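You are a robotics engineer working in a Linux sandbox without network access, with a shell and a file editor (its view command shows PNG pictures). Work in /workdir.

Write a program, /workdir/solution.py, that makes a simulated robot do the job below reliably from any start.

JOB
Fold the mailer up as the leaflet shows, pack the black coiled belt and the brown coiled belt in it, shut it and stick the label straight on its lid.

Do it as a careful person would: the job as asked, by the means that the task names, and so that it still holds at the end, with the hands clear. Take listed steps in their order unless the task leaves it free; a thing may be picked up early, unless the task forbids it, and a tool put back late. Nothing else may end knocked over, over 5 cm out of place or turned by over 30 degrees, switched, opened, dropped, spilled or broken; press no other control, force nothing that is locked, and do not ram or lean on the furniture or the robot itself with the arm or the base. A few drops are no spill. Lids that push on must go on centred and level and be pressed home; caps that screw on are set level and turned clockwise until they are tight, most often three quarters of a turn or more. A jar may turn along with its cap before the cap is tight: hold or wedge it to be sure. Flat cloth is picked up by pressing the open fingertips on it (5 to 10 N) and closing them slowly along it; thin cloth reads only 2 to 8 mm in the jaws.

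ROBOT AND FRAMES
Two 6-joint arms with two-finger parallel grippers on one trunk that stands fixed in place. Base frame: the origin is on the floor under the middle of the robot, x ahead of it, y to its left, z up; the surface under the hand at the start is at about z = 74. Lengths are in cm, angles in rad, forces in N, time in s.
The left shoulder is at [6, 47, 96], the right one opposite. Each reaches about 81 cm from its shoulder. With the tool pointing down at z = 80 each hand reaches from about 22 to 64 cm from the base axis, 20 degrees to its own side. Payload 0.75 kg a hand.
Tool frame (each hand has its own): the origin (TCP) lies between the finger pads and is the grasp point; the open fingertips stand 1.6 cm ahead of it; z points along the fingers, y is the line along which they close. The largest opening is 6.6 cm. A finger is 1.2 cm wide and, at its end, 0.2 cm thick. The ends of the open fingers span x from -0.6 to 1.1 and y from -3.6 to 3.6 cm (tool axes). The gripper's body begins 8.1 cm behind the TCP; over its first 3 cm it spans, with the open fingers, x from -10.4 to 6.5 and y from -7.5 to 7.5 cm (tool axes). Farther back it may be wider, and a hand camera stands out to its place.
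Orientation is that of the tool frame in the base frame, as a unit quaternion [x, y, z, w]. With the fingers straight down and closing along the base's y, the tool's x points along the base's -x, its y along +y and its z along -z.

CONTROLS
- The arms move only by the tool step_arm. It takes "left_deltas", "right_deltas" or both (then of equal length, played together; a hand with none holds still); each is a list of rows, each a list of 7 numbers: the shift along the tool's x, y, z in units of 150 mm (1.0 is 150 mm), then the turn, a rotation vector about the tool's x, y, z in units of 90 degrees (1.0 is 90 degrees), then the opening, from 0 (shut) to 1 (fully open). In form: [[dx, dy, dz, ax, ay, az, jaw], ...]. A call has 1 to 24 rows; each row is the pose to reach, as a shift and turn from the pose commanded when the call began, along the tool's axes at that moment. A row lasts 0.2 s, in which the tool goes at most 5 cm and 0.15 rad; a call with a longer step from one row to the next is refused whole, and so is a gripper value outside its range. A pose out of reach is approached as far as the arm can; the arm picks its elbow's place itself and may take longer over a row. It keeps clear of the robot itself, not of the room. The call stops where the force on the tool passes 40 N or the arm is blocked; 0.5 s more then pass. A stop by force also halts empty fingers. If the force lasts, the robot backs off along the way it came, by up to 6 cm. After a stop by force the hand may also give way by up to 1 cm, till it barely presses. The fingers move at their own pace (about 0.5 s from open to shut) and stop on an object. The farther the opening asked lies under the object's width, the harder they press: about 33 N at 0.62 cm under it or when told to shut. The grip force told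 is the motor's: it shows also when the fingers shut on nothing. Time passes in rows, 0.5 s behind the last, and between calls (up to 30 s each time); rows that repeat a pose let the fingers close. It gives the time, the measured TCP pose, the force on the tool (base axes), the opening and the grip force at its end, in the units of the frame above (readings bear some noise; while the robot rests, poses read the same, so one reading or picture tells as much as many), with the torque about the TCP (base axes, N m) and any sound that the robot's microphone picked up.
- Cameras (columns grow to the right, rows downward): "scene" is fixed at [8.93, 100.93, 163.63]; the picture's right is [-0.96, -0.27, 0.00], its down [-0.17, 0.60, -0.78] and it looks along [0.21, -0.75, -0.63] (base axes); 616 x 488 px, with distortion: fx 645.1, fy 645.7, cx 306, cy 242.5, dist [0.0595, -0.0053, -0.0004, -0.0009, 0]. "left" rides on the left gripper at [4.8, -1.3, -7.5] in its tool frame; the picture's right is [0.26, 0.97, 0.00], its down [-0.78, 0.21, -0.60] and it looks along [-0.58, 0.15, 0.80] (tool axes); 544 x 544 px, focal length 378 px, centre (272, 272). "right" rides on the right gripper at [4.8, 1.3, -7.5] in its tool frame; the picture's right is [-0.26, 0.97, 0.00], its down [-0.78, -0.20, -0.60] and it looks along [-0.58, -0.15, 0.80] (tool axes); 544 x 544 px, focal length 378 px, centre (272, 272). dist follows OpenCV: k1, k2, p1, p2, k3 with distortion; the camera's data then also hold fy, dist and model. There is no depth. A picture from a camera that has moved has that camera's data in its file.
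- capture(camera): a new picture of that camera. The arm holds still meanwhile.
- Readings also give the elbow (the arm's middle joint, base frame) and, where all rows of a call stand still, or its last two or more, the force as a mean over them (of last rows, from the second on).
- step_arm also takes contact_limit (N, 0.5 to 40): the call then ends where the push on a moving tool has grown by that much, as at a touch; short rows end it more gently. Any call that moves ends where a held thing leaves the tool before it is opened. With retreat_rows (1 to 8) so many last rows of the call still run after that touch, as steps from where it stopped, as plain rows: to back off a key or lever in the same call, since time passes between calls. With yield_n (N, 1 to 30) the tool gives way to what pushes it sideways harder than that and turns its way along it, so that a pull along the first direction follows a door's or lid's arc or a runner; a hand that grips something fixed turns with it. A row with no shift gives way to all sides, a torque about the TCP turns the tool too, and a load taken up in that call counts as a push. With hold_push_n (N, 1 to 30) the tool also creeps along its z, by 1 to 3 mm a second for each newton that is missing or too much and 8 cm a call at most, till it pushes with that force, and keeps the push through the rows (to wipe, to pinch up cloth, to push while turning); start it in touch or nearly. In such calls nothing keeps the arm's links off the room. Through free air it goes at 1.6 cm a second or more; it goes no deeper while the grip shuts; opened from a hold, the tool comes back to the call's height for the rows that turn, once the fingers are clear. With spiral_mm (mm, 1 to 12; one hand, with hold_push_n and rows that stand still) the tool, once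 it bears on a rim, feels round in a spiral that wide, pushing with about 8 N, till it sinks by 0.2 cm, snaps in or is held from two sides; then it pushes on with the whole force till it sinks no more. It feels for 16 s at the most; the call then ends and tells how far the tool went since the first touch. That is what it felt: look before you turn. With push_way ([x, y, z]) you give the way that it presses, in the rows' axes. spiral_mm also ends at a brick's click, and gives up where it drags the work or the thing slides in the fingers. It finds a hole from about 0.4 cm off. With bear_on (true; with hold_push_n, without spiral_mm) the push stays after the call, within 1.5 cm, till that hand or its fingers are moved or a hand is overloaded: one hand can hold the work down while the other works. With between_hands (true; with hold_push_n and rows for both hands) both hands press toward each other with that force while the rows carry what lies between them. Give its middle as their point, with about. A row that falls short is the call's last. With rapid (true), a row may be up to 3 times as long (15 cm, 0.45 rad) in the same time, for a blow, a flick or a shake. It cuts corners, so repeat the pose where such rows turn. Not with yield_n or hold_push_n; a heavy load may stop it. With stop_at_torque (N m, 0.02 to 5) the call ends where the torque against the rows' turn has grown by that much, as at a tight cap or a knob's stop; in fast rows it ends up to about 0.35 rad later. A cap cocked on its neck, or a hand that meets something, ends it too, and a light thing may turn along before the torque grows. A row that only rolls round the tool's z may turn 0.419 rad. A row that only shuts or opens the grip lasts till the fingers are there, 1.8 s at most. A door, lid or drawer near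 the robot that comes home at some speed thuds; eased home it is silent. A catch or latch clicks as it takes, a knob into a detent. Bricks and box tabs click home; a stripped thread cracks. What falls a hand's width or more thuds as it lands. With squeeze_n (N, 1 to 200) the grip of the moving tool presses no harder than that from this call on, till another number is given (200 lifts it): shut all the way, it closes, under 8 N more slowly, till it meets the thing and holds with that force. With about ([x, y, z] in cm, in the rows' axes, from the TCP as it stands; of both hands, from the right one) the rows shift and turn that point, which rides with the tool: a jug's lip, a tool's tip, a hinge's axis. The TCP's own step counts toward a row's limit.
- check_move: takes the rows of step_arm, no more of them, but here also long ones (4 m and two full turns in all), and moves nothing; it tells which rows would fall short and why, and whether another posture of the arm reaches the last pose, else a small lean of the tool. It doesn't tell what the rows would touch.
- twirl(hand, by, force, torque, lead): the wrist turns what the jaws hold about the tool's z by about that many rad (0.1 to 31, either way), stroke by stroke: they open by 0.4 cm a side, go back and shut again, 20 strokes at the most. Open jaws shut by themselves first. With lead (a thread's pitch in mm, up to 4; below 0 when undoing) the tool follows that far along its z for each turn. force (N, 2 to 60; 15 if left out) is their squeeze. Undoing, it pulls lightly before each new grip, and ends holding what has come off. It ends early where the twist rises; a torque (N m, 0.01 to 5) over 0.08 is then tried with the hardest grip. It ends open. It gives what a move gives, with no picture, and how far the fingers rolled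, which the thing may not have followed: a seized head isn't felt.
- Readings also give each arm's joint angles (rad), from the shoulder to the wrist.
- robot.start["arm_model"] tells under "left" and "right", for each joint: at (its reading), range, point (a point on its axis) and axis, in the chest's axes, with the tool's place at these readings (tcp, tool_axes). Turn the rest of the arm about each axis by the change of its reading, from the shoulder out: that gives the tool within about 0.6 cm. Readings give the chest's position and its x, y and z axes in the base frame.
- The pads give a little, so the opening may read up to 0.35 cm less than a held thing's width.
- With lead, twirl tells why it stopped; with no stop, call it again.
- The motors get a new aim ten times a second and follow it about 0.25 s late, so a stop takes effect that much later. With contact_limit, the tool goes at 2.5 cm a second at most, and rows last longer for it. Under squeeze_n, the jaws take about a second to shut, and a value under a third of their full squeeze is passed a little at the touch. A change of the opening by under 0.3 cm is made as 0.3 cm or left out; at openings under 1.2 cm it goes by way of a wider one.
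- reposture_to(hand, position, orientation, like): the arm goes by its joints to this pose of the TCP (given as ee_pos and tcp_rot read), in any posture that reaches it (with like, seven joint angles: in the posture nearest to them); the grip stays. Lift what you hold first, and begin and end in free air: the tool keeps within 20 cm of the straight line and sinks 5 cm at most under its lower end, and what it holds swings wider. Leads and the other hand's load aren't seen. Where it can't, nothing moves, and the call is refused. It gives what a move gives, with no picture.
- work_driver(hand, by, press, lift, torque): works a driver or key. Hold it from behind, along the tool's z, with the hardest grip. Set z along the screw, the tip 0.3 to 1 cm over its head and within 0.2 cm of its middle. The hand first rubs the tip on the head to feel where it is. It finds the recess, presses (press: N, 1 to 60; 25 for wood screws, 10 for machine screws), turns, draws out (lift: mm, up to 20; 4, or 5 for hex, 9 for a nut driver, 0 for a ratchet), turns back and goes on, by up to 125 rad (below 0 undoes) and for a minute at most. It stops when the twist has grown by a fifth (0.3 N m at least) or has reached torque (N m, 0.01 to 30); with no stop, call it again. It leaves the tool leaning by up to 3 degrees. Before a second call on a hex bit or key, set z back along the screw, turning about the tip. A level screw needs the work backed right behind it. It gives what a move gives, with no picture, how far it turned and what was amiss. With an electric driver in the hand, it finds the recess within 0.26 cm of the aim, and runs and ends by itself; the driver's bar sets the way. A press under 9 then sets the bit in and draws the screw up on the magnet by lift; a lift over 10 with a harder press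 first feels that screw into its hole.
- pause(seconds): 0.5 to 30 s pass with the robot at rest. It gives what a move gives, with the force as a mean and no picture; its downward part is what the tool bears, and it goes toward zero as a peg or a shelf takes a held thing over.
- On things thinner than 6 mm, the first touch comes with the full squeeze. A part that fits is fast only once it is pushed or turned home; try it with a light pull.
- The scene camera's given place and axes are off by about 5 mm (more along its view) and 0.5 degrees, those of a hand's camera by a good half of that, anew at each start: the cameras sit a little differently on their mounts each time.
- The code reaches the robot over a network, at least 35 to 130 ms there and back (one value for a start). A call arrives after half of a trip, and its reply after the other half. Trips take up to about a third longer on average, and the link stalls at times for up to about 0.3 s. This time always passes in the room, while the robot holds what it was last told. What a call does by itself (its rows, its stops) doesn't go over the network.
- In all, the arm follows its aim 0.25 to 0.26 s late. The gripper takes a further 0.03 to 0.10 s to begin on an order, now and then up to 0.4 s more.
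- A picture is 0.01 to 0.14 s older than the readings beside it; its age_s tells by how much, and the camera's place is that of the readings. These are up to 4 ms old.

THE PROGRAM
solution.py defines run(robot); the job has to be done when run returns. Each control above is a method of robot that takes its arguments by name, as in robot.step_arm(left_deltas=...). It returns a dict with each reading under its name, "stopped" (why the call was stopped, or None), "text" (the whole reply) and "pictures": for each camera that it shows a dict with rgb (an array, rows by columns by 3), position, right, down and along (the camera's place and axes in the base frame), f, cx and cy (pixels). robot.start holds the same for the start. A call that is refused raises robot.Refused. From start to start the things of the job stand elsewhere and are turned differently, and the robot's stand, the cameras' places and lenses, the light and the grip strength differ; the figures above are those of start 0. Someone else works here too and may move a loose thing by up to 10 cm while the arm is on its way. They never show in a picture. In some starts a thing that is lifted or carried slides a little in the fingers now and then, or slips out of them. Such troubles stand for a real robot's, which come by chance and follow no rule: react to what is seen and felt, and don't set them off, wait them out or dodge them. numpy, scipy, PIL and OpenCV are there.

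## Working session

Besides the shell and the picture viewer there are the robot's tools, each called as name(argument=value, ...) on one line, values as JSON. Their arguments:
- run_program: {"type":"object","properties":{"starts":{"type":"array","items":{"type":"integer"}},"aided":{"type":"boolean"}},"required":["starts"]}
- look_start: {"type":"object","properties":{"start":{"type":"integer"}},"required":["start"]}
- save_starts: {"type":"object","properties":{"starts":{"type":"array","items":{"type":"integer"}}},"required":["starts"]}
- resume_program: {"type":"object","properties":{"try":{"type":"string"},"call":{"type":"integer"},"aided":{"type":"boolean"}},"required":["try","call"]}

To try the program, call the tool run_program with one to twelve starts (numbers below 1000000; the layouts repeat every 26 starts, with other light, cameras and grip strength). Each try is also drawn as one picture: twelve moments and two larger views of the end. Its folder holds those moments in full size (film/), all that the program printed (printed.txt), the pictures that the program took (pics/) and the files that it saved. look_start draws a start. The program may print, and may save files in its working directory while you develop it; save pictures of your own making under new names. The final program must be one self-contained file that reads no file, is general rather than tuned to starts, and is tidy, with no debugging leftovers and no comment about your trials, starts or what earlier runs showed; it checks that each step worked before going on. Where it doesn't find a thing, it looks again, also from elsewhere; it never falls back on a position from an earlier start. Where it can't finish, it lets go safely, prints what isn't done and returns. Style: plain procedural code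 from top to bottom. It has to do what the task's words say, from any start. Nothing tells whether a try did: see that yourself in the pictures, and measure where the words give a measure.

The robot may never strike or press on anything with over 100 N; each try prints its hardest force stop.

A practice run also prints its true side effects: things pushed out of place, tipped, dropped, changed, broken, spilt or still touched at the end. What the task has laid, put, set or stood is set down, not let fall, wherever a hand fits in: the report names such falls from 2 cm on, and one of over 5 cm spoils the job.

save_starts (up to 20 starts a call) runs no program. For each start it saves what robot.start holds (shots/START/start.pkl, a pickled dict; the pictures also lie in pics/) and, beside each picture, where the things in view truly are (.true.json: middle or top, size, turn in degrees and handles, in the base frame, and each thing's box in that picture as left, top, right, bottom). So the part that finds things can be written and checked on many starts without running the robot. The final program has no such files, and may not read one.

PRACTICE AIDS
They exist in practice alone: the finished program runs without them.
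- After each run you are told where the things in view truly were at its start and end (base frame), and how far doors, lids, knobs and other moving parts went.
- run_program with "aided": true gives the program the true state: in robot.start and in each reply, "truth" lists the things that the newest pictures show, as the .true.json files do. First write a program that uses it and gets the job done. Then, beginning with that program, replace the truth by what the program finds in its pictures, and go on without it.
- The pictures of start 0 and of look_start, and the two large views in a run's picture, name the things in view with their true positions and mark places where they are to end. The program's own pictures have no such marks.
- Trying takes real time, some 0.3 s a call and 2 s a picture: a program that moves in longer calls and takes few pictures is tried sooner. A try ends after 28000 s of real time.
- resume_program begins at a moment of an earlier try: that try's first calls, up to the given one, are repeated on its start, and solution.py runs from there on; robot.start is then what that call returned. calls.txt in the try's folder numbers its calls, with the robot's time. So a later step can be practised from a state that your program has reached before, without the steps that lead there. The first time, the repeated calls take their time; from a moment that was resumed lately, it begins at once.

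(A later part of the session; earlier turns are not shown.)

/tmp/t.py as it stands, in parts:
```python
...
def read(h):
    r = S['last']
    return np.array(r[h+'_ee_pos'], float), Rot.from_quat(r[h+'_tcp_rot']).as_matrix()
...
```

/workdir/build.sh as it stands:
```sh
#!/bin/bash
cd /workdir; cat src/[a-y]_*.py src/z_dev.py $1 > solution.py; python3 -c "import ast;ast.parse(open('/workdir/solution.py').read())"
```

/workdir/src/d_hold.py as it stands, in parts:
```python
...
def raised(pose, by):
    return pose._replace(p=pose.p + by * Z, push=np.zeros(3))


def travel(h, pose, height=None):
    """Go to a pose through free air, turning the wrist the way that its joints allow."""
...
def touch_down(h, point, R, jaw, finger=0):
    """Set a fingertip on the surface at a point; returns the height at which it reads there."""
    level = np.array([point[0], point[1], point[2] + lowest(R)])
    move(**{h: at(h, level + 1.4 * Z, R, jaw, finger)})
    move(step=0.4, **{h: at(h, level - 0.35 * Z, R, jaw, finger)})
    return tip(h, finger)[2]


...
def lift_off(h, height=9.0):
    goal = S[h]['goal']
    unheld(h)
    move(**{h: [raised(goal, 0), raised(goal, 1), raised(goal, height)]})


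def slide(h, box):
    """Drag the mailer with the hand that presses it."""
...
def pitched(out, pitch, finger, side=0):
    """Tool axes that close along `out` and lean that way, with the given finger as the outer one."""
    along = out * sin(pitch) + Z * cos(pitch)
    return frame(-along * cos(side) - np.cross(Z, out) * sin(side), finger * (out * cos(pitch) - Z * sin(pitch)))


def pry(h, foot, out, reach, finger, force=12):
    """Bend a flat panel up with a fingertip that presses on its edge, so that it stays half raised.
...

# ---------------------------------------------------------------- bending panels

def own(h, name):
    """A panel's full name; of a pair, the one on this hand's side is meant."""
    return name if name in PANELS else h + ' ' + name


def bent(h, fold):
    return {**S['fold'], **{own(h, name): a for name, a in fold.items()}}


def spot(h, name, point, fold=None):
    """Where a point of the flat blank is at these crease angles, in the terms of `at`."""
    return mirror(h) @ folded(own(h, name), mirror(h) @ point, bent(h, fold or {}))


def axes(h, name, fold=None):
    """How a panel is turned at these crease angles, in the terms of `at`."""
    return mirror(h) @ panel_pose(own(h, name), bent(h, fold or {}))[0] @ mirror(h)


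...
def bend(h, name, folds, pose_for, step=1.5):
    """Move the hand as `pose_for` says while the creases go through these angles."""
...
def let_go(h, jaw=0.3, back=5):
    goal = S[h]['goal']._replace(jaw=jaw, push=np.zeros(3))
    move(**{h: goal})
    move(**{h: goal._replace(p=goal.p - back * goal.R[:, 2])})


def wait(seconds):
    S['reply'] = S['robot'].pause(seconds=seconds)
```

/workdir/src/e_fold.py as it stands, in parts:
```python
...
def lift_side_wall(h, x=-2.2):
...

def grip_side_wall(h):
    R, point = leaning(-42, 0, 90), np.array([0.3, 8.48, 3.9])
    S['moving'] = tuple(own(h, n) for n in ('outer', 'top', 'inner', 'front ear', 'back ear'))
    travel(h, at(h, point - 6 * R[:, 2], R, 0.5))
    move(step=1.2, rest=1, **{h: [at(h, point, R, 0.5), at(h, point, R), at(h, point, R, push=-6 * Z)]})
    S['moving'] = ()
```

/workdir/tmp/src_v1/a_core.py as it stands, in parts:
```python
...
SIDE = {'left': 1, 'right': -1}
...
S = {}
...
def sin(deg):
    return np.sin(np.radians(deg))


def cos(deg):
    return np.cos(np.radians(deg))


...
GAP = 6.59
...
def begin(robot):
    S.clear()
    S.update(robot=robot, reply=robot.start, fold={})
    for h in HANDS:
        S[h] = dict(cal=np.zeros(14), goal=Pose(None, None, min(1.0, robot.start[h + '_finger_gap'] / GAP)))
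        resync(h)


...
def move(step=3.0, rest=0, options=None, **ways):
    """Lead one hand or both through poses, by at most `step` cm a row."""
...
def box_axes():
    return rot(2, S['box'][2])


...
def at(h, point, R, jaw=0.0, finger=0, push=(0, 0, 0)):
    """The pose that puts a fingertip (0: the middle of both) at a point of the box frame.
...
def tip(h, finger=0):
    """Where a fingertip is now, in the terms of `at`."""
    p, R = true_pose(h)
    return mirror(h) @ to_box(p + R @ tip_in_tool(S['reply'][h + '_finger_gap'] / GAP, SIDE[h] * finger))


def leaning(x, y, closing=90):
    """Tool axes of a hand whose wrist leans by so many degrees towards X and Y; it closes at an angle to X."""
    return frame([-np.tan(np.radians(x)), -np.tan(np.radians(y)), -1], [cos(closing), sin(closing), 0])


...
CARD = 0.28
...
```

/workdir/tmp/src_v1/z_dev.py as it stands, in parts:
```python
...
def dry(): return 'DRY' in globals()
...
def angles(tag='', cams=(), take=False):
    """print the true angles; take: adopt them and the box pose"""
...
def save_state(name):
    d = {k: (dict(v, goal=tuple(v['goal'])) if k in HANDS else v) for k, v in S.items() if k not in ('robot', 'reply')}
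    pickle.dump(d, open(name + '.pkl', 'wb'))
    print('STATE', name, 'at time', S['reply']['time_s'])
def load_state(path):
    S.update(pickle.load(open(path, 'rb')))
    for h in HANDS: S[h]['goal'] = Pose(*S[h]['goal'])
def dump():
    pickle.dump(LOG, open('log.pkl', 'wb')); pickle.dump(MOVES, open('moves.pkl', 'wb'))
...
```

```bash
cd /workdir && diff tmp/src_v1/d_hold.py src/d_hold.py | head -120; diff tmp/src_v1/e_fold.py src/e_fold.py; cat dev/e1[0-4].py; ls runs | tail -20; cat runs/061_start20/printed.txt | head -60
```

```text
64,66c64,65
< def pitched(out, pitch, side=0):
<     """Tool axes that close along `out` and lean that way, and which finger is then the outer one."""
<     finger = -1 if out[0] < -0.5 else 1
---
> def pitched(out, pitch, finger, side=0):
>     """Tool axes that close along `out` and lean that way, with the given finger as the outer one."""
68c67
<     return frame(-along * cos(side) - np.cross(Z, out) * sin(side), finger * (out * cos(pitch) - Z * sin(pitch))), finger
---
>     return frame(-along * cos(side) - np.cross(Z, out) * sin(side), finger * (out * cos(pitch) - Z * sin(pitch)))
71,72c70,71
< def pry(h, foot, out, reach, top, force=15, side=0):
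<     """Lift a panel by the friction of a finger pad that presses on its edge; returns the angle it got to.
---
> def pry(h, foot, out, reach, finger, force=12):
>     """Bend a flat panel up with a fingertip that presses on its edge, so that it stays half raised.
76,79c75,80
<     foot = np.array([*foot, 0.0])
<     R, finger = pitched(out, 9, side)
<     travel(h, at(h, foot + (reach + 0.7) * out + 8 * Z, R, 0.7, finger))
<     level = touch_down(h, foot + (reach + 0.7) * out, R, 0.7, finger)
---
>     foot, R = np.array([*foot, 0.0]), pitched(out, 9, finger)
>     travel(h, at(h, foot + (reach + 0.8) * out + 8 * Z, R, 0.7, finger))
>     level = touch_down(h, foot + (reach + 0.8) * out, R, 0.7, finger)
> 
>     def radial(a):
>         return cos(a) * out + sin(a) * Z
82c83
<         return at(h, foot + r * cos(a) * out + (level + r * sin(a)) * Z, R, 0.7, finger, push)
---
>         return at(h, foot + level * Z + r * radial(a), R, 0.7, finger, push)
84c85
<     def found():
---
>     def radius():
86c87
<         return np.degrees(np.arctan2(d[2], d @ out)), np.hypot(d[2], d @ out)
---
>         return np.hypot(d[2], d @ out)
88,92c89,97
<     angle, radius = found()
<     print('   pry in', round(radius - reach, 2), end=' ')
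<     for a in np.arange(14, top + 7, 10):
<         move(step=0.5, **{h: on_arc(a, radius - 0.1, 3 * Z - force * (cos(a) * out + sin(a) * Z))})
<         if found()[1] < radius - 0.7 and not dry():
---
>     edge = radius()
>     print('   pry in', round(edge - reach, 2), tip(h, finger), end=' ')
>     for a in (12, 22, 32, 44, 56, 68, 78):
>         push = 3 * radial(a + 90) - force * np.interp(a, [32, 80], [1, 0.5]) * radial(a)
>         move(step=0.5, **{h: on_arc(a, edge - 0.1, push)})
>         d = tip(h, finger) - foot - level * Z
>         print('%.0f:%.2f' % (np.degrees(np.arctan2(d[2], d @ out)), radius() - edge), end=' ')
>         if radius() < edge - 0.7 and not dry():
>             print('slipped')
94,112c99,115
<         angle = found()[0]
<     print('angle', round(angle, 1), 'r', round(found()[1] - radius, 2))
<     move(step=1, **{h: [on_arc(a, radius + 0.3), on_arc(a, radius + 1.3), on_arc(40, reach + 2.5)]})
<     return angle
< 
< 
< def scoop(h, foot, out, reach, pitch, depth, side=0, jaw=1.0):
<     """Run the outer finger under a lifted edge and raise the panel till it lies on the pad."""
<     foot = np.array([*foot, 0.0])
<     R, finger = pitched(out, pitch, side)
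<     travel(h, at(h, foot + (reach + 0.8) * out + 5 * Z, R, jaw, finger))
<     level = touch_down(h, foot + (reach + 0.8) * out, R, jaw, finger)
<     along = sin(pitch) * out + cos(pitch) * Z
<     way = [at(h, foot + (reach - 0.3) * out + level * Z, R, jaw, finger, -3 * Z)]
<     for a in np.linspace(0, 90 - pitch, 7)[1:]:
<         edge = foot + reach * (cos(a) * out + sin(a) * Z) + CARD / 2 * Z
<         under = min(depth, (edge[2] - level) / cos(pitch))
<         way.append(at(h, edge - under * along - 0.4 * (1 - a / (90 - pitch)) * out, R, jaw, finger))
<     move(step=0.6, **{h: way})
---
>     print()
>     wait(2)
>     move(step=1, **{h: [on_arc(a, edge + 0.3), on_arc(a, edge + 1.3), on_arc(45, reach + 2.5)]})
>     return a > 55
> 
> 
> def scoop(h, foot, out, reach, finger, side, depth=2.8):
>     """Come under a half raised panel with the outer finger and push it up till it stands against the pad."""
>     foot, R = np.array([*foot, 0.0]), pitched(out, 9, finger, side)
> 
>     def under_edge(a, under):
>         edge = foot + CARD / 2 * (Z + out) + reach * (cos(a) * out + sin(a) * Z)
>         return edge - under * (cos(81) * out + sin(81) * Z)
>     first = under_edge(20, 1.0) + 1.2 * out
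>     points = [first + 5 * Z, first, under_edge(20, 1.0), under_edge(40, 1.3), under_edge(60, 2.0), under_edge(81, depth)]
>     move(**{h: [at(h, point, R, 0.7, finger) for point in points[:2]]})
>     move(step=0.6, **{h: [at(h, point, R, 0.7, finger) for point in points[2:]]})
58c58
<     R, finger = pitched(-X, 20)
---
>     R, finger = pitched(-X, 20, -1), -1
127c127
<     R, finger = pitched(-X, 20)
---
>     R, finger = pitched(-X, 20, -1), -1
155,166c155,177
< def lift_side_wall(h, x=-1.0):
<     pry(h, [x, 15.4], Y, 5.4, 45, force=12)
<     S['moving'] = (own(h, 'inner'),)
<     scoop(h, [x, 15.4], Y, 5.4, 45, 2.0, jaw=0.6)
<     S['fold'][own(h, 'inner')] = 45
<     angles('scooped', (h,))
< 
<     def lifting(fold):
<         lean = np.interp(fold['outer'], [0, 90], [45, 35])
<         return at(h, spot(h, 'inner', [x, 18.8, -0.1], fold), leaning(0, lean), 0.6, 1)
<     bend(h, 'inner', [{'outer': 40, 'top': 10, 'inner': 25}, {'outer': 88, 'top': 25, 'inner': 25}], lifting)
<     angles('lifted', (h,))
---
> def lift_side_wall(h, x=-2.2):
>     S['moving'] = (own(h, 'inner'), own(h, 'top'))
>     pry(h, [x, 15.4], Y, 5.4, -1)
>     scoop(h, [x, 15.4], Y, 5.4, -1, 8)
>     S['fold'][own(h, 'inner')] = 81
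>     R = frame([sin(8), -cos(8), 0], Z)
>     grip = pinched(h, 'inner', [x, 18.0, CARD / 2], R)
>     move(step=1.2, rest=1, **{h: grip({})})
>     print('pinched', S['reply'][h + '_finger_gap'])
>     bend(h, 'inner', [{'outer': 40, 'top': 5, 'inner': 40}, {'outer': 80, 'top': 0, 'inner': 0}], grip, step=1)
>     foot(h, 'lifted')
>     deep = pinched(h, 'inner', [x, 14.6, CARD / 2], R)
>     move(step=0.7, **{h: [grip({})._replace(jaw=0.14), deep({})._replace(jaw=0.14)]})
>     foot(h, 'slid')
>     move(rest=3, **{h: deep({})})
>     foot(h, 'deep')
>     bend(h, 'inner', [{'outer': 45, 'top': 48}], deep, step=1)
>     foot(h, 'half')
>     bend(h, 'inner', [{'outer': 10, 'top': 88}], deep, step=1)
>     foot(h, 'low')
>     wait(3)
>     bend(h, 'inner', [{'outer': 91, 'top': -10}], deep, step=1)
>     foot(h, 'high')
168,171c179,182
<     bend(h, 'inner', [{'outer': 35, 'top': 8, 'inner': 20}], lifting)
<     let_go(h, 0.6, 4)
<     angles('eased', (h,))
<     S['fold'] = bent(h, {'outer': 50, 'top': 5, 'inner': 8})
---
>     bend(h, 'inner', [{'outer': 55, 'top': 20}], deep)
>     let_go(h, 0.6, 7)
>     S['fold'] = bent(h, {'outer': 50, 'top': 15, 'inner': 24})
>     angles('eased', (h, 'scene'), take=True)
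176,188c187,194
<     def rolling(along):
<         def pose_for(fold):
<             point = spot(h, 'inner', [x, 15.4 + along(fold), -0.1], fold)
<             jaw = np.interp(fold['top'] + fold['inner'], [110, 125], [1, (9.2 - point[1]) / GAP])
<             return at(h, point, leaning(-8, 0, -90), jaw, 1)
<         return pose_for
<     top, inner = S['fold'][own(h, 'top')], S['fold'][own(h, 'inner')]
<     first = {'outer': 36, 'top': top, 'inner': inner}
<     up = {'outer': 93, 'top': max(25, top + 5), 'inner': max(25, inner + 5)}
<     bent_by = up['top'] + up['inner']
<     raising = rolling(lambda fold: 2.8)
<     turning = rolling(lambda fold: np.interp(fold['top'] + fold['inner'], [bent_by, 126], [2.8, 3.9]))
<     start = raising(first)
---
>     def rolling(fold):
>         facing = fold['outer'] + fold['top'] + fold['inner']
>         point = spot(h, 'inner', [x, 15.4 + np.interp(facing, [130, 170], [2.8, 3.9]), -0.1], fold)
>         lean = np.interp(facing, [70, 130, 175, 245], [15, 33, 33, 0])
>         jaw = min(np.interp(facing, [70, 130], [0.3, 1]), (9.1 - point[1]) / cos(lean) / GAP if facing > 160 else 1)
>         return at(h, point, leaning(-8, lean, -90), jaw, 1)
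>     first = {'outer': 32, 'top': 12, 'inner': 20}
>     start = rolling(first)
191,196c197,199
<     bend(h, 'inner', [up], raising, step=1)
<     angles('up', (h,))
<     bend(h, 'inner', [{'outer': 91, 'top': 63, 'inner': 63}], turning, step=1)
<     angles('over', (h,))
<     bend(h, 'inner', [{'outer': 90, 'top': 80, 'inner': 80}], turning, step=1)
<     angles('down', (h,))
---
>     for fold in ({'outer': 91, 'top': 25, 'inner': 25}, {'outer': 91, 'top': 45, 'inner': 40}, {'outer': 91, 'top': 68, 'inner': 58}, {'outer': 90, 'top': 84, 'inner': 76}):
>         bend(h, 'inner', [fold], rolling, step=1)
>         foot(h, 'roll')
def run(robot):
    begin(robot)
    load_state('/workdir/runs/043_start20/s2.pkl'); h='left'
    S['tag']='front over'; y=2.5
    hold('right',3.5,7,leaning(0,38,40))
    R, finger = pitched(-X, 20)
    def pushing(fold, force=1):
        a = fold['front']
        point = spot(h, 'front', [-5.15 - np.interp(a, [8, 30, 60], [5.6, 5.0, 4.5]), y, -0.1], fold)
        return at(h, point, R, 0.5, finger, force * a / 25 * axes(h, 'front', fold)[:, 2])
    S['moving']=('front',)
    travel(h, pushing({'front':60},0), 9); S['fold']['front']=60
    bend(h, 'front', [{'front': 90}, {'front': 146}], pushing, step=0.8)
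    angles('front top', (h,))
    wait(10)
    bend(h, 'front', [{'front': 100}, {'front': 78}], lambda fold: pushing(fold, 0))
    S['fold']['front'] = 88
    lift_off(h, 8); S['moving']=()
    lift_off('right', 8); travel('right',park_pose('right'))
    angles('front',('scene','left'),take=True); save_state('s1')
    overfold_back_wall(h,146)
    angles('back',('scene','left'),take=True); save_state('s2')
    dump()
def run(robot):
    begin(robot)
    load_state('/workdir/runs/044_start20/s2.pkl'); h='left'
    S['tag']='ears'; S['region']=([-2,-1,0],[5,6,7])
    hold('right',-0.8,7,leaning(-10,42,103),force=28)
    for w in ('back','front'):
        S['tag']=w+' ear'; fold_ear(h,w)
    S['tag']='righting'; right_front_wall(h); right_back_wall(h)
    angles('ears',('scene','left'),take=True); save_state('s3')
    S['tag']='lift'; lift_side_wall(h); save_state('s4')
    S['tag']='roll'; roll_side_wall('left'); angles('side',('scene','left'),take=True); save_state('s5')
    dump()
def run(robot):
    begin(robot)
    S['box']=true_box()+[0.5,-0.5,0.02]
    move(step=4,left=park_pose('left'),right=park_pose('right'))
    if not dry(): calibrate()
    save_state('cal')
    print('gauge',S['box']-true_box())
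    raise_back_wall('left',np.array([41,0,0.])); angles('rest',('scene','left')); wait(20); angles('rest later',('scene','left'))
    dump()
def run(robot):
    begin(robot)
    load_state('/workdir/runs/046_start20/s4.pkl'); h='left'
    S['tag']='nudge'
    lift_off(h,6)
    push_front_wall(h,96); angles('nudged',('scene','left'),take=True)
    travel(h,park_pose(h)); slide('right',np.array([40,9,0.])); lift_off('right'); angles('slid',('scene','right'),take=True); S['tag']='pinch'
    hold_back_wall('right'); angles('pinched',('scene','left')); save_state('s1')
    S['tag']='roll'
    roll_side_wall('left'); angles('side',('scene','left'),take=True)
    let_go('right',0.6,9); angles('released',('scene','left','right'),take=True); wait(20); angles('later',('scene','left','right'),take=True); save_state('s2')
    dump()
def run(robot):
    begin(robot)
    load_state('/workdir/runs/057_start20/s3.pkl'); h='right'
    S['tag']='slide'; move(right=at(h,[-3,24,14],leaning(-10,30,35)))
    slide('left',np.array([39,7,0.0])); angles('slid',('scene',),take=True)
    S['tag']='lift'; lift_side_wall(h); save_state('s4')
    S['tag']='roll'; roll_side_wall(h); angles('side',('scene',h),take=True); save_state('s5')
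    dump()
044_start20
045_start20
046_start20
047_start16
047_start23
047_start9
048_start20
049_start20
050_start20
051_start20
052_start20
053_start20
054_start20
055_start20
056_start20
057_start20
058_start20
059_start20
060_start20
061_start20
slid t=502 (-0.0 0.0 0.1 y0 t0) front=89 back=89 lid=-1 lfe=90 lw=1 lo=90 lt=83 li=98 rfe=82
   pry in 0.13 [-2.28 20.93  0.07] 10:-0.09 21:-0.08 29:-0.03 42:0.06 54:0.06 70:0.13 82:0.18 
pinched 0.17
lifted t=535 75.9 -2.8 6.9 foot 11.50 12.42 gap 0.17 32.9 tip [-2.14 10.85  9.1 ] F [-3.28  5.25  0.7 ]
slid t=538 77.5 -0.8 16.1 foot 9.96 12.55 gap 0.95 1.3 tip [-1.97  9.92  5.97] F [-3.28  5.35  3.5 ]
deep t=544 82.3 -3.7 7.5 foot 10.15 12.64 gap 0.27 12.3 tip [-1.95  9.69  5.97] F [-3.8   6.85  2.3 ]
half t=547 50.7 31.2 17.6 foot 11.67 11.29 gap 0.34 14.6 tip [-2.18 12.74  4.82] F [-5.41  7.62  5.4 ]
low t=549 9.8 76.8 17.9 foot 13.18 7.62 gap 0.3 13.3 tip [-2.19 14.89  1.38] F [-6.45 10.01  4.5 ]
high t=555 90.4 -9.3 3.4 foot 9.46 12.68 gap 0.27 11.7 tip [-2.13  9.    6.24] F [-5.72  7.92  3.9 ]
eased t=566 (0.1 -0.3 0.1 y0 t0) front=89 back=89 lid=-1 lfe=90 lbe=90 lw=1 lo=90 lt=83 li=98 rfe=85 rt=12 ri=17
STATE s4 at time 566.2
roll t=572 87.2 21.2 35.8 foot 4.03 10.19 gap 6.44 0.1 tip [-0.7   8.9   7.12] F [-4.27  4.84  1.8 ]
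roll t=574 90.2 32.7 48.8 foot 2.50 7.48 gap 5.64 0.1 tip [-0.73  6.88  5.88] F [-3.57  4.75  3.1 ]
roll t=577 89.0 52.3 70.6 foot 3.31 3.30 gap 4.37 0.2 tip [-0.87  6.78  3.95] F [-4.69  6.03  2.4 ]
roll t=579 88.2 63.0 95.3 foot 6.03 0.87 gap 2.43 0.8 tip [-0.93  7.78  2.86] F [ 3.16 -4.45  2.3 ]
squeezed t=581 90.1 66.4 113.5 foot 8.20 0.32 gap 0.86 15.4 tip [-1.07  8.52  2.92] F [  7.97 -11.99  -4.8 ]
eased t=582 90.1 66.2 113.7 foot 8.20 0.32 gap 0.86 14.9 tip [-1.07  8.53  2.95] F [  7.16 -11.2   -4.4 ]
dragged t=585 90.1 68.2 111.8 foot 8.20 0.30 gap 0.89 16.2 tip [-1.08  8.61  1.53] F [-0.81  0.59 18.8 ]
free t=589 52.1 33.8 66.2 foot 7.20 8.28 gap 2.62 0.0 tip [-1.94  8.49  8.01] F [ 0.52 -1.19 -3.6 ]
side t=589 (-0.3 -0.4 0.2 y0 t0) front=88 lfe=89 lbe=89 lw=1 lo=90 lt=83 li=98 rfe=85 rbe=88 ro=51 rt=34 ri=66
STATE s5 at time 588.7
```

View /workdir/start0/pics/000_scene.png

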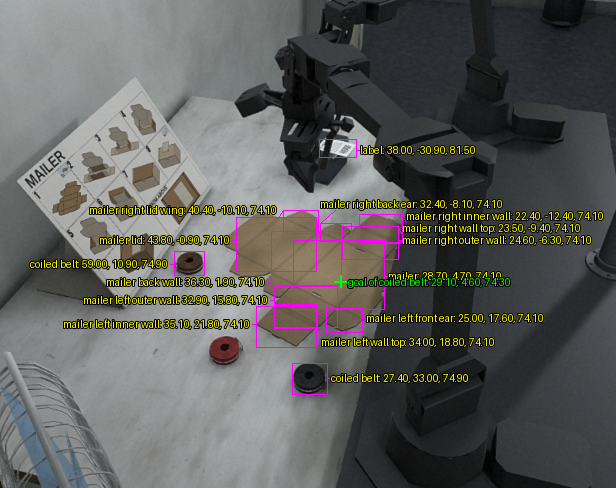

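```bash
cd /workdir && for r in 051 052 053 055 056 058 059 060; do echo "== $r"; grep -v "^  \*\*.*stops\|STATE" runs/${r}_start20/printed.txt | cut -c1-190 | tail -14; done; tail -30 runs/061_start20/calls.txt | cut -c1-200
```

```text
== 051
scooped t=361 (0.0 -0.1 0.1 y0 t0) front=81 back=74 lfe=65 lbe=67 lo=12 lt=9 li=6 rfe=-10 rbe=-1
lifted t=365 (0.0 -0.1 0.1 y0 t0) front=73 back=70 lfe=100 lbe=98 lo=93 lt=16 li=11 rfe=-10 rbe=-1
eased t=376 (0.0 -0.1 0.1 y0 t0) front=73 back=70 lfe=72 lo=50 lt=5 li=1 rfe=-10 rbe=-1
front top t=385 (0.0 -0.1 0.1 y0 t0) front=93 back=70 lfe=88 lbe=67 lo=44 lt=5 rfe=-10 rbe=-1
slid t=399 (-0.5 0.8 0.1 y-3 t0) front=84 back=70 lfe=79 lbe=67 rfe=-10 rbe=-1
pinched t=409 (-0.2 -0.0 0.2 y0 t0) front=84 back=91 lfe=78 lbe=86 rfe=-10 rbe=-1
up t=421 (0.1 -0.4 0.2 y0 t0) back=91 lfe=91 lbe=90 lo=90 lt=32 li=18 rbe=-1
over t=423 (0.1 -0.3 0.2 y0 t0) front=74 back=91 lfe=88 lbe=89 lo=87 lt=66 li=59 rbe=-1
down t=425 (0.1 -0.3 0.2 y0 t0) front=74 back=91 lfe=89 lbe=89 lo=89 lt=58 li=97 rbe=-1
squeezed t=427 (0.1 -0.3 0.2 y0 t0) front=74 back=91 lfe=90 lbe=90 lo=90 lt=57 li=122 rbe=-1
0.8
side t=430 (-0.4 0.1 0.5 y0 t2) back=91 lfe=74 lbe=87 lo=50 lt=34 li=65 rfe=-10 rbe=-1 ro=2
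released t=432 (-0.1 -0.1 0.1 y0 t0) front=75 lfe=73 lbe=78 lo=49 lt=34 li=65 rbe=-1
later t=453 (0.0 0.0 0.1 y0 t0) lfe=73 lbe=78 lo=49 lt=34 li=65 rbe=-1
== 052
ear top t=321 (0.0 0.0 0.1 y0 t0) front=77 back=70 lfe=142 lbe=86 rfe=-10 rbe=-1
righted t=338 (0.0 -0.1 0.1 y0 t0) front=93 back=70 lfe=84 lbe=86 rfe=-10 rbe=-1
righted t=351 (0.0 -0.1 0.1 y0 t0) front=86 back=93 lid=6 lbe=86 lw=7 rfe=-10 rbe=-1
ears t=354 (0.0 -0.1 0.1 y0 t0) front=86 back=82 lid=1 lbe=86 lw=2 rfe=-10 rbe=-1
   pry in 0.19 angle 41.7 r 0.1
scooped t=377 (0.2 -0.2 0.1 y-1 t0) front=86 back=82 lfe=84 lbe=86 lo=10 lt=6 li=14 rfe=-10 rbe=-1
lifted t=381 (0.2 -0.2 0.1 y-1 t0) front=85 lid=1 lfe=90 lbe=90 lw=2 lo=90 lt=15 li=23 rfe=-10 rbe=-1
eased t=392 (0.2 -0.2 0.1 y-1 t0) front=85 back=82 lw=2 lo=50 lt=4 li=10 rfe=-10 rbe=-1
up t=404 (0.2 -0.2 0.1 y-1 t0) front=84 lfe=95 lbe=93 lw=2 lo=91 lt=25 li=24 rfe=-10 rbe=-1
over t=406 (0.2 -0.2 0.1 y-1 t0) front=84 lfe=89 lbe=89 lw=2 lo=88 lt=86 li=36 rfe=-10 rbe=-1
down t=408 (0.2 -0.2 0.1 y-1 t0) front=84 lfe=89 lbe=89 lo=89 lt=86 li=71 rfe=-10 rbe=-1
squeezed t=410 (0.2 -0.2 0.1 y-1 t0) front=84 lfe=90 lbe=90 lo=90 lt=69 li=111 rfe=-10 rbe=-1
0.84
side t=413 (0.2 -0.2 0.1 y-1 t0) front=84 lfe=84 lbe=86 lw=2 lo=52 lt=47 li=59 rfe=-10 rbe=-1
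== 053
up t=404 (0.2 -0.2 0.1 y-1 t0) front=84 lfe=96 lbe=94 lw=2 lo=91 lt=25 li=23 rfe=-10 rbe=-1
over t=407 (0.2 -0.2 0.1 y-1 t0) front=84 lfe=89 lbe=91 lw=2 lo=88 lt=85 li=37 rfe=-10 rbe=-1
down t=409 (0.2 -0.2 0.1 y-1 t0) front=84 lfe=89 lbe=89 lo=89 lt=86 li=71 rfe=-10 rbe=-1
gap 1.9 1.98 t=410 (0.2 -0.2 0.1 y-1 t0) front=84 lfe=89 lbe=89 lo=89 lt=87 li=78 rfe=-10 rbe=-1
gap 1.5 1.75 t=412 (0.2 -0.2 0.1 y-1 t0) front=84 lfe=89 lbe=89 lo=89 lt=81 li=86 rfe=-10 rbe=-1
gap 1.2 1.31 t=414 (0.2 -0.2 0.1 y-1 t0) front=84 lfe=89 lbe=89 lo=89 lt=72 li=102 rfe=-10 rbe=-1
soft 1.31 t=416 (0.2 -0.2 0.1 y-1 t0) front=84 lfe=89 lbe=89 lo=89 lt=72 li=102 rfe=-10 rbe=-1
dragged 1.27 t=417 (0.2 -0.2 0.1 y-1 t0) front=84 back=82 lfe=89 lbe=89 lo=90 lt=70 li=107 rfe=-10 rbe=-1
squeezed t=419 (0.2 -0.2 0.1 y-1 t0) front=84 back=82 lfe=90 lbe=90 lo=90 lt=69 li=111 rfe=-10 rbe=-1
0.82
side t=422 (0.2 -0.2 0.1 y-1 t0) front=84 lfe=90 lbe=90 lw=2 lo=90 lt=70 li=109 rfe=-10 rbe=-1
== 055
up t=404 (0.2 -0.2 0.1 y-1 t0) front=84 lfe=96 lbe=94 lw=2 lo=91 lt=24 li=24 rfe=-10 rbe=-1
over t=406 (0.2 -0.2 0.1 y-1 t0) front=84 lfe=89 lbe=94 lw=2 lo=90 lt=85 li=37 rfe=-10 rbe=-1
down t=408 (0.2 -0.2 0.1 y-1 t0) front=84 lfe=89 lbe=89 lo=89 lt=87 li=70 rfe=-10 rbe=-1
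squeezed t=410 90.0 68.3 111.7 foot 8.20 0.30 gap 0.82 33.5 tip [-0.75  8.33  2.93] F [ 4.09 -5.05  2.9 ]
eased t=412 90.0 68.3 111.7 foot 8.20 0.30 gap 0.87 11.8 tip [-0.76  8.34  2.94] F [ 4.   -5.15 -0.7 ]
dragged 8 t=414 89.7 78.3 102.0 foot 8.20 0.19 gap 0.89 10.7 tip [-0.79  8.38  2.49] F [ 0.35 -1.19 12.1 ]
dragged 15 t=416 89.6 79.4 100.9 foot 8.19 0.18 gap 0.91 7.9 tip [-1.04  8.38  1.74] F [ 4.55 -6.53 10.1 ]
dragged 22 t=417 89.6 80.2 100.2 foot 8.20 0.17 gap 0.93 8.6 tip [-1.38  8.4   0.88] F [ 3.26 -6.88 10.  ]
  ** roll t=418 heard : click
dragged 26 t=418 89.6 81.0 99.4 foot 8.20 0.16 gap 0.93 8.9 tip [-1.45  8.41  0.54] F [ 4.49 -7.54 16.1 ]
squeezed t=420 89.8 80.7 99.7 foot 8.20 0.16 gap 0.84 33.6 tip [-1.41  8.35  0.52] F [-4.03  3.25 -4.9 ]
free t=423 89.6 79.6 99.6 foot 8.08 0.18 gap 2.62 0.2 tip [-1.76  8.47  7.5 ] F [ 1.44 -0.95 -3.2 ]
side t=423 (0.3 -0.2 0.1 y-2 t0) front=88 lfe=89 lbe=89 lw=2 lo=90 lt=80 li=100 rfe=-10 rbe=-1
== 056
6.372510706234891
f8 t=432 89.5 81.4 97.8 foot 8.07 0.16 gap 0.0 25.8 tip [0.06 8.45 6.36] F [-0.57  0.75  9.2 ]
 t=432 (0.0 0.0 0.1 y0 t0) front=88 lfe=89 lbe=89 lw=1 lo=90 lt=81 li=98 rfe=-10 rbe=-1
f16 t=434 89.5 82.5 96.8 foot 8.08 0.14 gap 0.0 25.9 tip [0.07 8.46 6.35] F [ 4.72 -4.49 17.3 ]
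 t=434 (0.0 0.0 0.1 y0 t0) front=88 lfe=89 lbe=89 lw=1 lo=90 lt=82 li=97 rfe=-10 rbe=-1
f26 t=435 89.5 82.8 96.4 foot 8.07 0.14 gap 0.0 25.2 tip [0.08 8.48 6.35] F [ 2.04 -2.53 27.9 ]
 t=435 (0.0 0.0 0.1 y0 t0) front=88 lfe=89 lbe=89 lw=1 lo=90 lt=83 li=96 rfe=-10 rbe=-1
after t=437 89.5 82.8 96.4 foot 8.07 0.14 gap 0.0 25.9 tip [ 0.1   8.49 10.31] F [ 0.47  0.34 -4.6 ]
after t=437 (0.0 0.0 0.1 y0 t0) front=88 lfe=89 lbe=89 lw=1 lo=90 lt=83 li=96 rfe=-10 rbe=-1
== 058
   pry in 0.15 [-2.32 20.95  0.08] -0.12 -0.09 -0.03 0.01 
pried t=519 (1.4 1.2 0.1 y3 t0) front=89 back=89 lfe=90 lw=1 lo=90 lt=82 li=98 rfe=82 rbe=87 rt=2 ri=26
pinched 0.00 t=521 (0.0 0.0 0.1 y0 t0) front=89 back=89 lfe=90 lw=1 lo=90 lt=82 li=98 rfe=82 rbe=87 ri=11
lifted t=524 (0.1 -0.0 0.1 y0 t0) front=89 back=89 lid=-1 lfe=90 lw=1 lo=90 lt=82 li=98 rfe=82 rbe=87
[-5.73  8.62 -0.1 ]
eased t=535 (0.1 -0.1 0.1 y0 t0) front=89 back=89 lid=-1 lfe=90 lw=1 lo=90 lt=82 li=98 rfe=82 rbe=87
up t=541 (0.0 0.0 0.1 y0 t0) front=89 back=89 lfe=90 lw=1 lo=90 lt=82 li=98 rfe=82 rbe=87
over t=543 (0.0 0.0 0.1 y0 t0) front=89 back=89 lfe=90 lw=1 lo=90 lt=82 li=98 rfe=82 rbe=87
down t=545 (0.0 0.0 0.1 y0 t0) front=89 back=89 lfe=90 lw=1 lo=90 lt=82 li=98 rfe=83 rbe=87
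squeezed t=547 0.0 -0.2 nan foot nan nan gap 0.17 32.7 tip [-0.93  8.52  3.13] F [-3.99  6.34  0.7 ]
eased t=549 0.0 -0.2 nan foot nan nan gap 0.23 14.2 tip [-0.94  8.53  3.13] F [-3.3   6.85 -0.4 ]
dragged t=552 0.0 -0.2 10.9 foot 21.30 1.25 gap 0.29 12.4 tip [-0.94  8.64  1.12] F [ 3.25 -3.15 15.2 ]
free t=555 0.0 nan nan foot nan nan gap 2.68 0.1 tip [-1.96  8.5   8.01] F [-0.08 -1.2  -3.4 ]
side t=555 (-0.1 -0.2 0.1 y0 t0) front=91 back=89 lid=-1 lfe=90 lw=1 lo=90 lt=82 li=98 rfe=82 rbe=87
== 059
   pry in 0.1 [-2.29 20.9   0.11] 11:-0.12 22:-0.09 30:-0.05 45:0.05 58:0.12 73:0.18 85:0.29 
pried t=523 (0.3 0.2 0.2 y0 t0) front=89 lfe=90 lw=1 lo=90 lt=83 li=98 rfe=82 rbe=87 ri=99
pinched 0.00 t=524 (0.3 0.2 0.1 y0 t0) front=89 back=89 lid=-1 lfe=90 lw=1 lo=90 lt=83 li=98 rfe=82 rbe=87 rt=5 ri=88
lifted t=528 (0.3 0.2 0.1 y0 t0) front=89 back=89 lid=-1 lfe=90 lw=1 lo=90 lt=83 li=98 rfe=82 rbe=87 ri=54
[-6.32  8.51  0.2 ]
eased t=539 (0.3 0.1 0.1 y0 t0) front=89 back=89 lid=-1 lfe=90 lw=1 lo=90 lt=83 li=98 rfe=82 rbe=87 ri=54
up t=545 (0.0 0.0 0.1 y0 t0) front=89 back=89 lfe=90 lw=1 lo=90 lt=83 li=98 rfe=82 rbe=87 ri=54
over t=547 (0.0 0.0 0.1 y0 t0) front=89 back=89 lfe=90 lw=1 lo=90 lt=83 li=98 rfe=82 rbe=87
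down t=549 (0.0 0.0 0.1 y0 t0) front=89 lfe=90 lw=1 lo=90 lt=83 li=98 rfe=83 rbe=87 ri=54
squeezed t=551 0.0 0.3 54.2 foot 18.88 5.03 gap 0.17 32.7 tip [-0.88  8.57  3.09] F [-4.72  8.13 -0.5 ]
eased t=553 -0.0 0.3 54.2 foot 18.88 5.03 gap 0.23 14.1 tip [-0.89  8.59  3.11] F [-5.52  8.12  0.4 ]
dragged t=556 0.0 0.3 54.2 foot 18.88 5.03 gap 0.29 12.6 tip [-0.92  8.66  1.02] F [ 3.36 -4.45 15.1 ]
free t=559 0.0 nan nan foot nan nan gap 2.66 0.0 tip [-1.82  8.38  8.11] F [ 0.5  -0.19 -3.5 ]
side t=559 (-0.1 -0.2 0.1 y0 t0) front=91 back=89 lid=-1 lfe=90 lw=1 lo=90 lt=83 li=98 rfe=82 rbe=87
== 060
rest t=526 (0.3 0.2 0.1 y0 t0) front=89 back=89 lid=-1 lfe=90 lw=1 lo=90 lt=83 li=98 rfe=82 rbe=87 ri=41
pried t=531 (0.3 0.1 0.1 y0 t0) front=89 back=89 lfe=90 lw=1 lo=90 lt=83 li=98 rfe=82 rbe=87 ro=4 rt=6 ri=63
pinched 0.17 t=532 (0.2 0.1 0.1 y0 t0) front=89 back=89 lid=-1 lfe=90 lw=1 lo=90 lt=83 li=98 rfe=82 rbe=87 ro=2 rt=5 ri=74
lifted t=535 (0.2 -0.1 0.2 y0 t0) front=89 back=89 lfe=90 lw=1 lo=90 lt=83 li=98 rfe=89 rbe=89 ro=89 rt=-3 ri=7
[-5.95 10.42  0.2 ]
eased t=547 (0.2 -0.1 0.1 y0 t0) front=89 back=89 lid=-1 lfe=90 lw=1 lo=90 lt=83 li=98 rfe=85 ri=30
up t=553 (0.0 0.0 0.1 y0 t0) front=89 back=89 lfe=90 lw=1 lo=90 lt=83 li=98 rfe=90 rbe=90 ro=90 rt=8 ri=56
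over t=555 (0.0 0.0 0.1 y0 t0) front=89 back=89 lfe=90 lw=1 lo=90 lt=83 li=98 rfe=90 rbe=90 ro=90 rt=12 ri=111
down t=557 (0.0 0.0 0.1 y0 t0) front=89 lfe=90 lw=1 lo=90 lt=83 li=98 rfe=90 rbe=90 ro=90 rt=10 ri=141
squeezed t=560 90.6 53.5 124.6 foot 8.08 0.44 gap 0.87 31.6 tip [-0.98  8.59  3.07] F [-4.72  8.23  0.3 ]
eased t=562 90.5 58.7 120.8 foot 8.19 0.39 gap 0.84 14.2 tip [-0.94  8.62  3.06] F [-5.24  9.73 -0.1 ]
dragged t=564 90.4 60.6 119.0 foot 8.19 0.37 gap 0.91 13.5 tip [-1.07  8.73  0.79] F [-0.51  0.89 14.5 ]
free t=568 51.8 32.5 73.2 foot 7.00 7.75 gap 2.66 0.1 tip [-2.08  8.6   7.97] F [ 0.3 -0.2 -3.8]
side t=568 (-0.3 -0.4 0.1 y0 t0) front=89 back=89 lfe=90 lw=1 lo=90 lt=83 li=98 rfe=86 rbe=88 ro=52 rt=32 ri=73
295 552.4 s pause
296 555.4 s step_arm
297 555.5 s capture
298 561.2 s pause
299 563.0 s step_arm
300 564.9 s step_arm
301 566.2 s step_arm
302 566.3 s capture
303 566.4 s capture
304 568.9 s step_arm
305 572.4 s step_arm
306 572.5 s capture
307 574.5 s step_arm
308 574.6 s capture
309 577.0 s step_arm
310 577.1 s capture
311 579.0 s step_arm
312 579.1 s capture
313 580.6 s step_arm
314 580.7 s capture
315 582.4 s step_arm
316 582.5 s capture
317 585.2 s step_arm
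318 585.3 s capture
319 586.6 s step_arm
320 587.4 s step_arm
321 588.7 s step_arm
322 588.8 s capture
323 589.0 s capture
324 589.1 s capture
```

```bash
cd /workdir && python3 - <<'EOF'
import re
s=open('src/d_hold.py').read()
a=s.index('def pry('); b=s.index('# ---------------------------------------------------------------- bending panels')
s=s[:a]+'''def pry(h, foot, out, reach, finger, top, force=12):
    """Bend a flat panel up to an angle with a fingertip that presses on its edge, so that it stays a little raised.

    `foot` lies under the crease, and the edge lies `reach` from it along `out`.
    """
    foot, R = np.array([*foot, 0.0]), pitched(out, 9, finger)
    travel(h, at(h, foot + (reach + 0.8) * out + 8 * Z, R, 0.7, finger))
    level = touch_down(h, foot + (reach + 0.8) * out, R, 0.7, finger)

    def radial(a):
        return cos(a) * out + sin(a) * Z

    def on_arc(a, r, push=(0, 0, 0)):
        return at(h, foot + level * Z + r * radial(a), R, 0.7, finger, push)

    def radius():
        d = tip(h, finger) - foot - level * Z
        return np.hypot(d[2], d @ out)
    move(step=0.3, **{h: [on_arc(0, reach - 0.1, -f * out - 10 * Z) for f in (force / 2, force)]})
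    edge = radius()
    print('   pry in', round(edge - reach, 2), tip(h, finger), end=' ')
    for a in np.linspace(0, top, int(top / 11) + 1)[1:]:
        push = 3 * radial(a + 90) - force * np.interp(a, [32, 80], [1, 0.5]) * radial(a)
        move(step=0.5, **{h: on_arc(a, edge - 0.1, push)})
        d = tip(h, finger) - foot - level * Z
        print('%.0f:%.2f' % (np.degrees(np.arctan2(d[2], d @ out)), radius() - edge), end=' ')
        if radius() < edge - 0.7 and not dry():
            print('slipped')
            break
    print()
    angles('pried', (h,))
    move(step=1, **{h: [on_arc(a, edge + 0.3), on_arc(a, edge + 1.3), on_arc(35, reach + 2.5)]})
    angles('rest', (h,))


def scoop(h, foot, out, reach, finger, pitch, depth, side=0):
    """Run the outer finger under a lifted edge and raise the panel till it lies on the pad."""
    foot, R = np.array([*foot, 0.0]), pitched(out, pitch, finger, side)
    travel(h, at(h, foot + (reach + 0.8) * out + 4 * Z, R, 1.0, finger))
    level = touch_down(h, foot + (reach + 0.8) * out, R, 1.0, finger)
    along = sin(pitch) * out + cos(pitch) * Z
    way = [at(h, foot + (reach - 0.3) * out + level * Z, R, 1.0, finger, -3 * Z)]
    for a in np.linspace(0, 90 - pitch, 7)[1:]:
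        edge = foot + reach * (cos(a) * out + sin(a) * Z) + CARD / 2 * Z
        under = min(depth, (edge[2] - level) / cos(pitch))
        way.append(at(h, edge - under * along - 0.4 * (1 - a / (90 - pitch)) * out, R, 1.0, finger))
    move(step=0.6, **{h: way})


'''+s[b:]
open('src/d_hold.py','w').write(s)
s=open('src/e_fold.py').read()
a=s.index('def lift_side_wall('); b=s.index('def grip_side_wall')
s=s[:a]+'''def lift_side_wall(h, x=-2.2, top=50):
    S['moving'] = (own(h, 'inner'), own(h, 'top'))
    pry(h, [x, 15.4], Y, 5.4, -1, top)
    scoop(h, [x, 15.4], Y, 5.4, -1, 40, 2.0)
    S['fold'][own(h, 'inner')] = 50
    foot(h, 'scooped')

    def lifting(fold):
        d = np.interp(fold['outer'] + fold['top'], [40, 100], [3.4, 1.4])
        return at(h, spot(h, 'inner', [x, 15.4 + d, -0.1], fold), pitched(Y, 40, -1), 1.0, -1,
                  np.interp(fold['top'], [10, 30], [0, 5]) * axes(h, 'inner', fold)[:, 2])
    for fold in ({'outer': 40, 'top': 8, 'inner': 20}, {'outer': 90, 'top': 15, 'inner': 22}, {'outer': 90, 'top': 45, 'inner': 28}, {'outer': 90, 'top': 88, 'inner': 30}):
        bend(h, 'inner', [fold], lifting, step=1)
        foot(h, 'lift')
    wait(5)
    bend(h, 'inner', [{'outer': 85, 'top': 50, 'inner': 15}, {'outer': 35, 'top': 40, 'inner': 10}], lifting)
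    let_go(h, 1.0, 7)
    S['fold'] = bent(h, {'outer': 50, 'top': 45, 'inner': 12})
    angles('eased', (h, 'scene'), take=True)
    S['moving'] = ()


def roll_side_wall(h, x=-1.0):
    R = leaning(-8, 0, -90)

    def rolling(fold):
        facing = fold['outer'] + fold['top'] + fold['inner']
        point = spot(h, 'inner', [x, 15.4 + np.interp(facing, [140, 215], [2.6, 3.9]), -0.1], fold)
        return at(h, point, R, np.interp(facing, [200, 215], [1, (9.2 - point[1]) / GAP]), 1)
    first = {'outer': 38, 'top': S['fold'][own(h, 'top')], 'inner': S['fold'][own(h, 'inner')]}
    start = rolling(first)
    travel(h, start._replace(p=start.p + 1.5 * SIDE[h] * box_axes()[:, 1]), 14)
    S['fold'] = bent(h, first)
    for fold in ({'outer': 92, 'top': 65, 'inner': 22}, {'outer': 91, 'top': 86, 'inner': 40}, {'outer': 90, 'top': 86, 'inner': 76}):
        bend(h, 'inner', [fold], rolling, step=1)
        foot(h, 'roll')
    move(step=0.5, rest=2, **{h: at(h, [x, 8.48, 3.0], R)})
    foot(h, 'squeezed')
    move(rest=4, options=dict(squeeze_n=9), **{h: at(h, [x, 8.48, 3.0], R)})
    foot(h, 'eased')
    move(step=0.25, **{h: [at(h, [x, 8.48, 2.8], R, push=-10 * Z), at(h, [x, 8.48, 2.0], R, push=-10 * Z)]})
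    foot(h, 'dragged')
    move(options=dict(squeeze_n=200), **{h: at(h, [x, 8.48, 2.0], R, 0.4)})
    S['fold'] = bent(h, {'top': 90, 'inner': 90})
    let_go(h, 0.4, 7)
    foot(h, 'free')


def press_side_wall(h):
    R = leaning(-8, 0, 180)
    travel(h, at(h, [-1, 8.35, 9], R))
    move(step=0.5, **{h: [at(h, [-1, 8.35, 6.3], R), at(h, [-1, 8.35, 6.2], R, push=-26 * Z)]})
    foot(h, 'pressed')
    lift_off(h, 5)


'''+s[b:]
open('src/e_fold.py','w').write(s)
EOF
cat > dev/e15.py <<'EOF'
def run(robot):
    begin(robot)
    load_state('/workdir/runs/057_start20/s3.pkl'); h='right'
    S['tag']='slide'; move(right=at(h,[-3,24,14],leaning(-10,30,35)))
    slide('left',np.array([39,7,0.0])); angles('slid',('scene',),take=True)
    S['tag']='lift'; lift_side_wall(h); save_state('s4')
    S['tag']='roll'; roll_side_wall(h); angles('side',('scene',h),take=True); save_state('s5')
    S['tag']='press'; press_side_wall(h); angles('side',('scene',h),take=True); save_state('s6')
    dump()
EOF
./build.sh dev/e15.py && python3 dev/dry.py runs/057_start20/s3.pkl | grep -v "left left"; cat dev/e13.py | head -3; grep -n "def \|closing" dev/e9.py | head
```

```text
  !! OBST lift right feeder 0.6 tool point [-1.73  7.6  -7.4 ] tcp [ 36.49 -13.35  81.38]
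  !! SLACK lift right -0.09 [36.5  -6.94 84.63] [0.73 0.46 1.85 1.05 0.59 3.04]
  !! SLACK roll right -0.16 [ 36.49 -10.52  89.13] [0.66 0.31 1.92 0.95 0.68 3.11]
  !! HANDS roll right 0.3 at tool point [-2.6  -7.6  -8.37]
  !! BOX roll right right outer 0.5 tool point [-0.88  1.94 -1.44] tcp [-1.54 -7.26  4.91] {'front': 89, 'back': 88, 'lid': -1, 'lfe': 89, 'lbe': 89, 'rfe': 82, 'rbe': 88, 'rw': 0, 'ro': 91, 'rt': 86, 'ri': 52, 'lw': 1, 'lo': 90, 'lt': 83, 'li': 98}
  !! BOX press right tuck 0.3 tool point [-11.    -0.44  -9.5 ] tcp [-1.82 -8.58 10.58]
dry: calls 40 pics 0 time 103
def run(robot):
    begin(robot)
    load_state('/workdir/runs/046_start20/s4.pkl'); h='left'
1:def run(robot):
```

```bash
cd /workdir && python3 - <<'EOF'
s=open('src/e_fold.py').read()
s=s.replace("pry(h, [x, 15.4], Y, 5.4, -1, top)\n    scoop(h, [x, 15.4], Y, 5.4, -1, 40, 2.0)","pry(h, [x, 15.4], Y, 5.4, 1, top)\n    scoop(h, [x, 15.4], Y, 5.4, 1, 40, 2.0)")
s=s.replace("pitched(Y, 40, -1), 1.0, -1,","pitched(Y, 40, 1, fold['outer'] / 7), 1.0, 1,")
s=s.replace("R = leaning(-8, 0, 180)","R = leaning(-8, 0, -45)")
s=s.replace("np.array([0.3, 8.48, 3.9])","np.array([-0.7, 8.48, 3.9])")
open('src/e_fold.py','w').write(s)
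EOF
cat > dev/e15.py <<'EOF'
def run(robot):
    begin(robot)
    load_state('/workdir/runs/057_start20/s3.pkl'); h='right'
    S['tag']='slide'; move(right=at(h,[-3,24,14],leaning(-10,30,35)))
    let_go('left',0.5,4); grip_side_wall('left')
    slide('left',np.array([39,8,0.0])); angles('slid',('scene',),take=True)
    S['tag']='lift'; lift_side_wall(h); save_state('s4')
    S['tag']='roll'; travel(h,at(h,[-4,22,16],leaning(-8,0,90))); travel(h,at(h,[-4,22,16],leaning(-8,0,-90))); roll_side_wall(h); angles('side',('scene',h),take=True); save_state('s5')
    S['tag']='press'; press_side_wall(h); angles('side',('scene',h),take=True); save_state('s6')
    dump()
EOF
./build.sh dev/e15.py && python3 dev/dry.py runs/057_start20/s3.pkl | grep -v "left left"
```

```text
  !! BOX slide left front 0.1 tool point [ 2.18  0.   -2.96] tcp [-1.57  8.48  5.33]
  !! OBST lift right feeder 0.6 tool point [ 0.  -7.6 -7.4] tcp [ 37.25 -12.7   81.38]
  !! HANDS roll right 0.9 at tool point [-2.6  -7.6  -8.37]
  !! BOX roll right right outer 0.5 tool point [-0.88  1.94 -1.44] tcp [-1.54 -7.26  4.91] {'front': 89, 'back': 88, 'lid': -1, 'lfe': 89, 'lbe': 89, 'rfe': 82, 'rbe': 88, 'rw': 0, 'ro': 91, 'rt': 86, 'ri': 52, 'lw': 1, 'lo': 90, 'lt': 83, 'li': 98}
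dry: calls 42 pics 0 time 85
```

```bash
cd /workdir && sed -i 's/np.array(\[-0.7, 8.48, 3.9\])/np.array([-0.5, 8.48, 4.5])/' src/e_fold.py && ./build.sh dev/e15.py && python3 dev/dry.py runs/057_start20/s3.pkl | grep -v "left left"
```

```text
  !! OBST lift right feeder 0.6 tool point [ 0.  -7.6 -7.4] tcp [ 37.25 -12.69  81.38]
  !! HANDS roll right 0.8 at tool point [-2.6 -7.6 -7.4]
  !! BOX roll right right outer 0.5 tool point [-0.88  1.94 -1.44] tcp [-1.54 -7.26  4.91] {'front': 89, 'back': 88, 'lid': -1, 'lfe': 89, 'lbe': 89, 'rfe': 82, 'rbe': 88, 'rw': 0, 'ro': 91, 'rt': 86, 'ri': 52, 'lw': 1, 'lo': 90, 'lt': 83, 'li': 98}
dry: calls 42 pics 0 time 85
```

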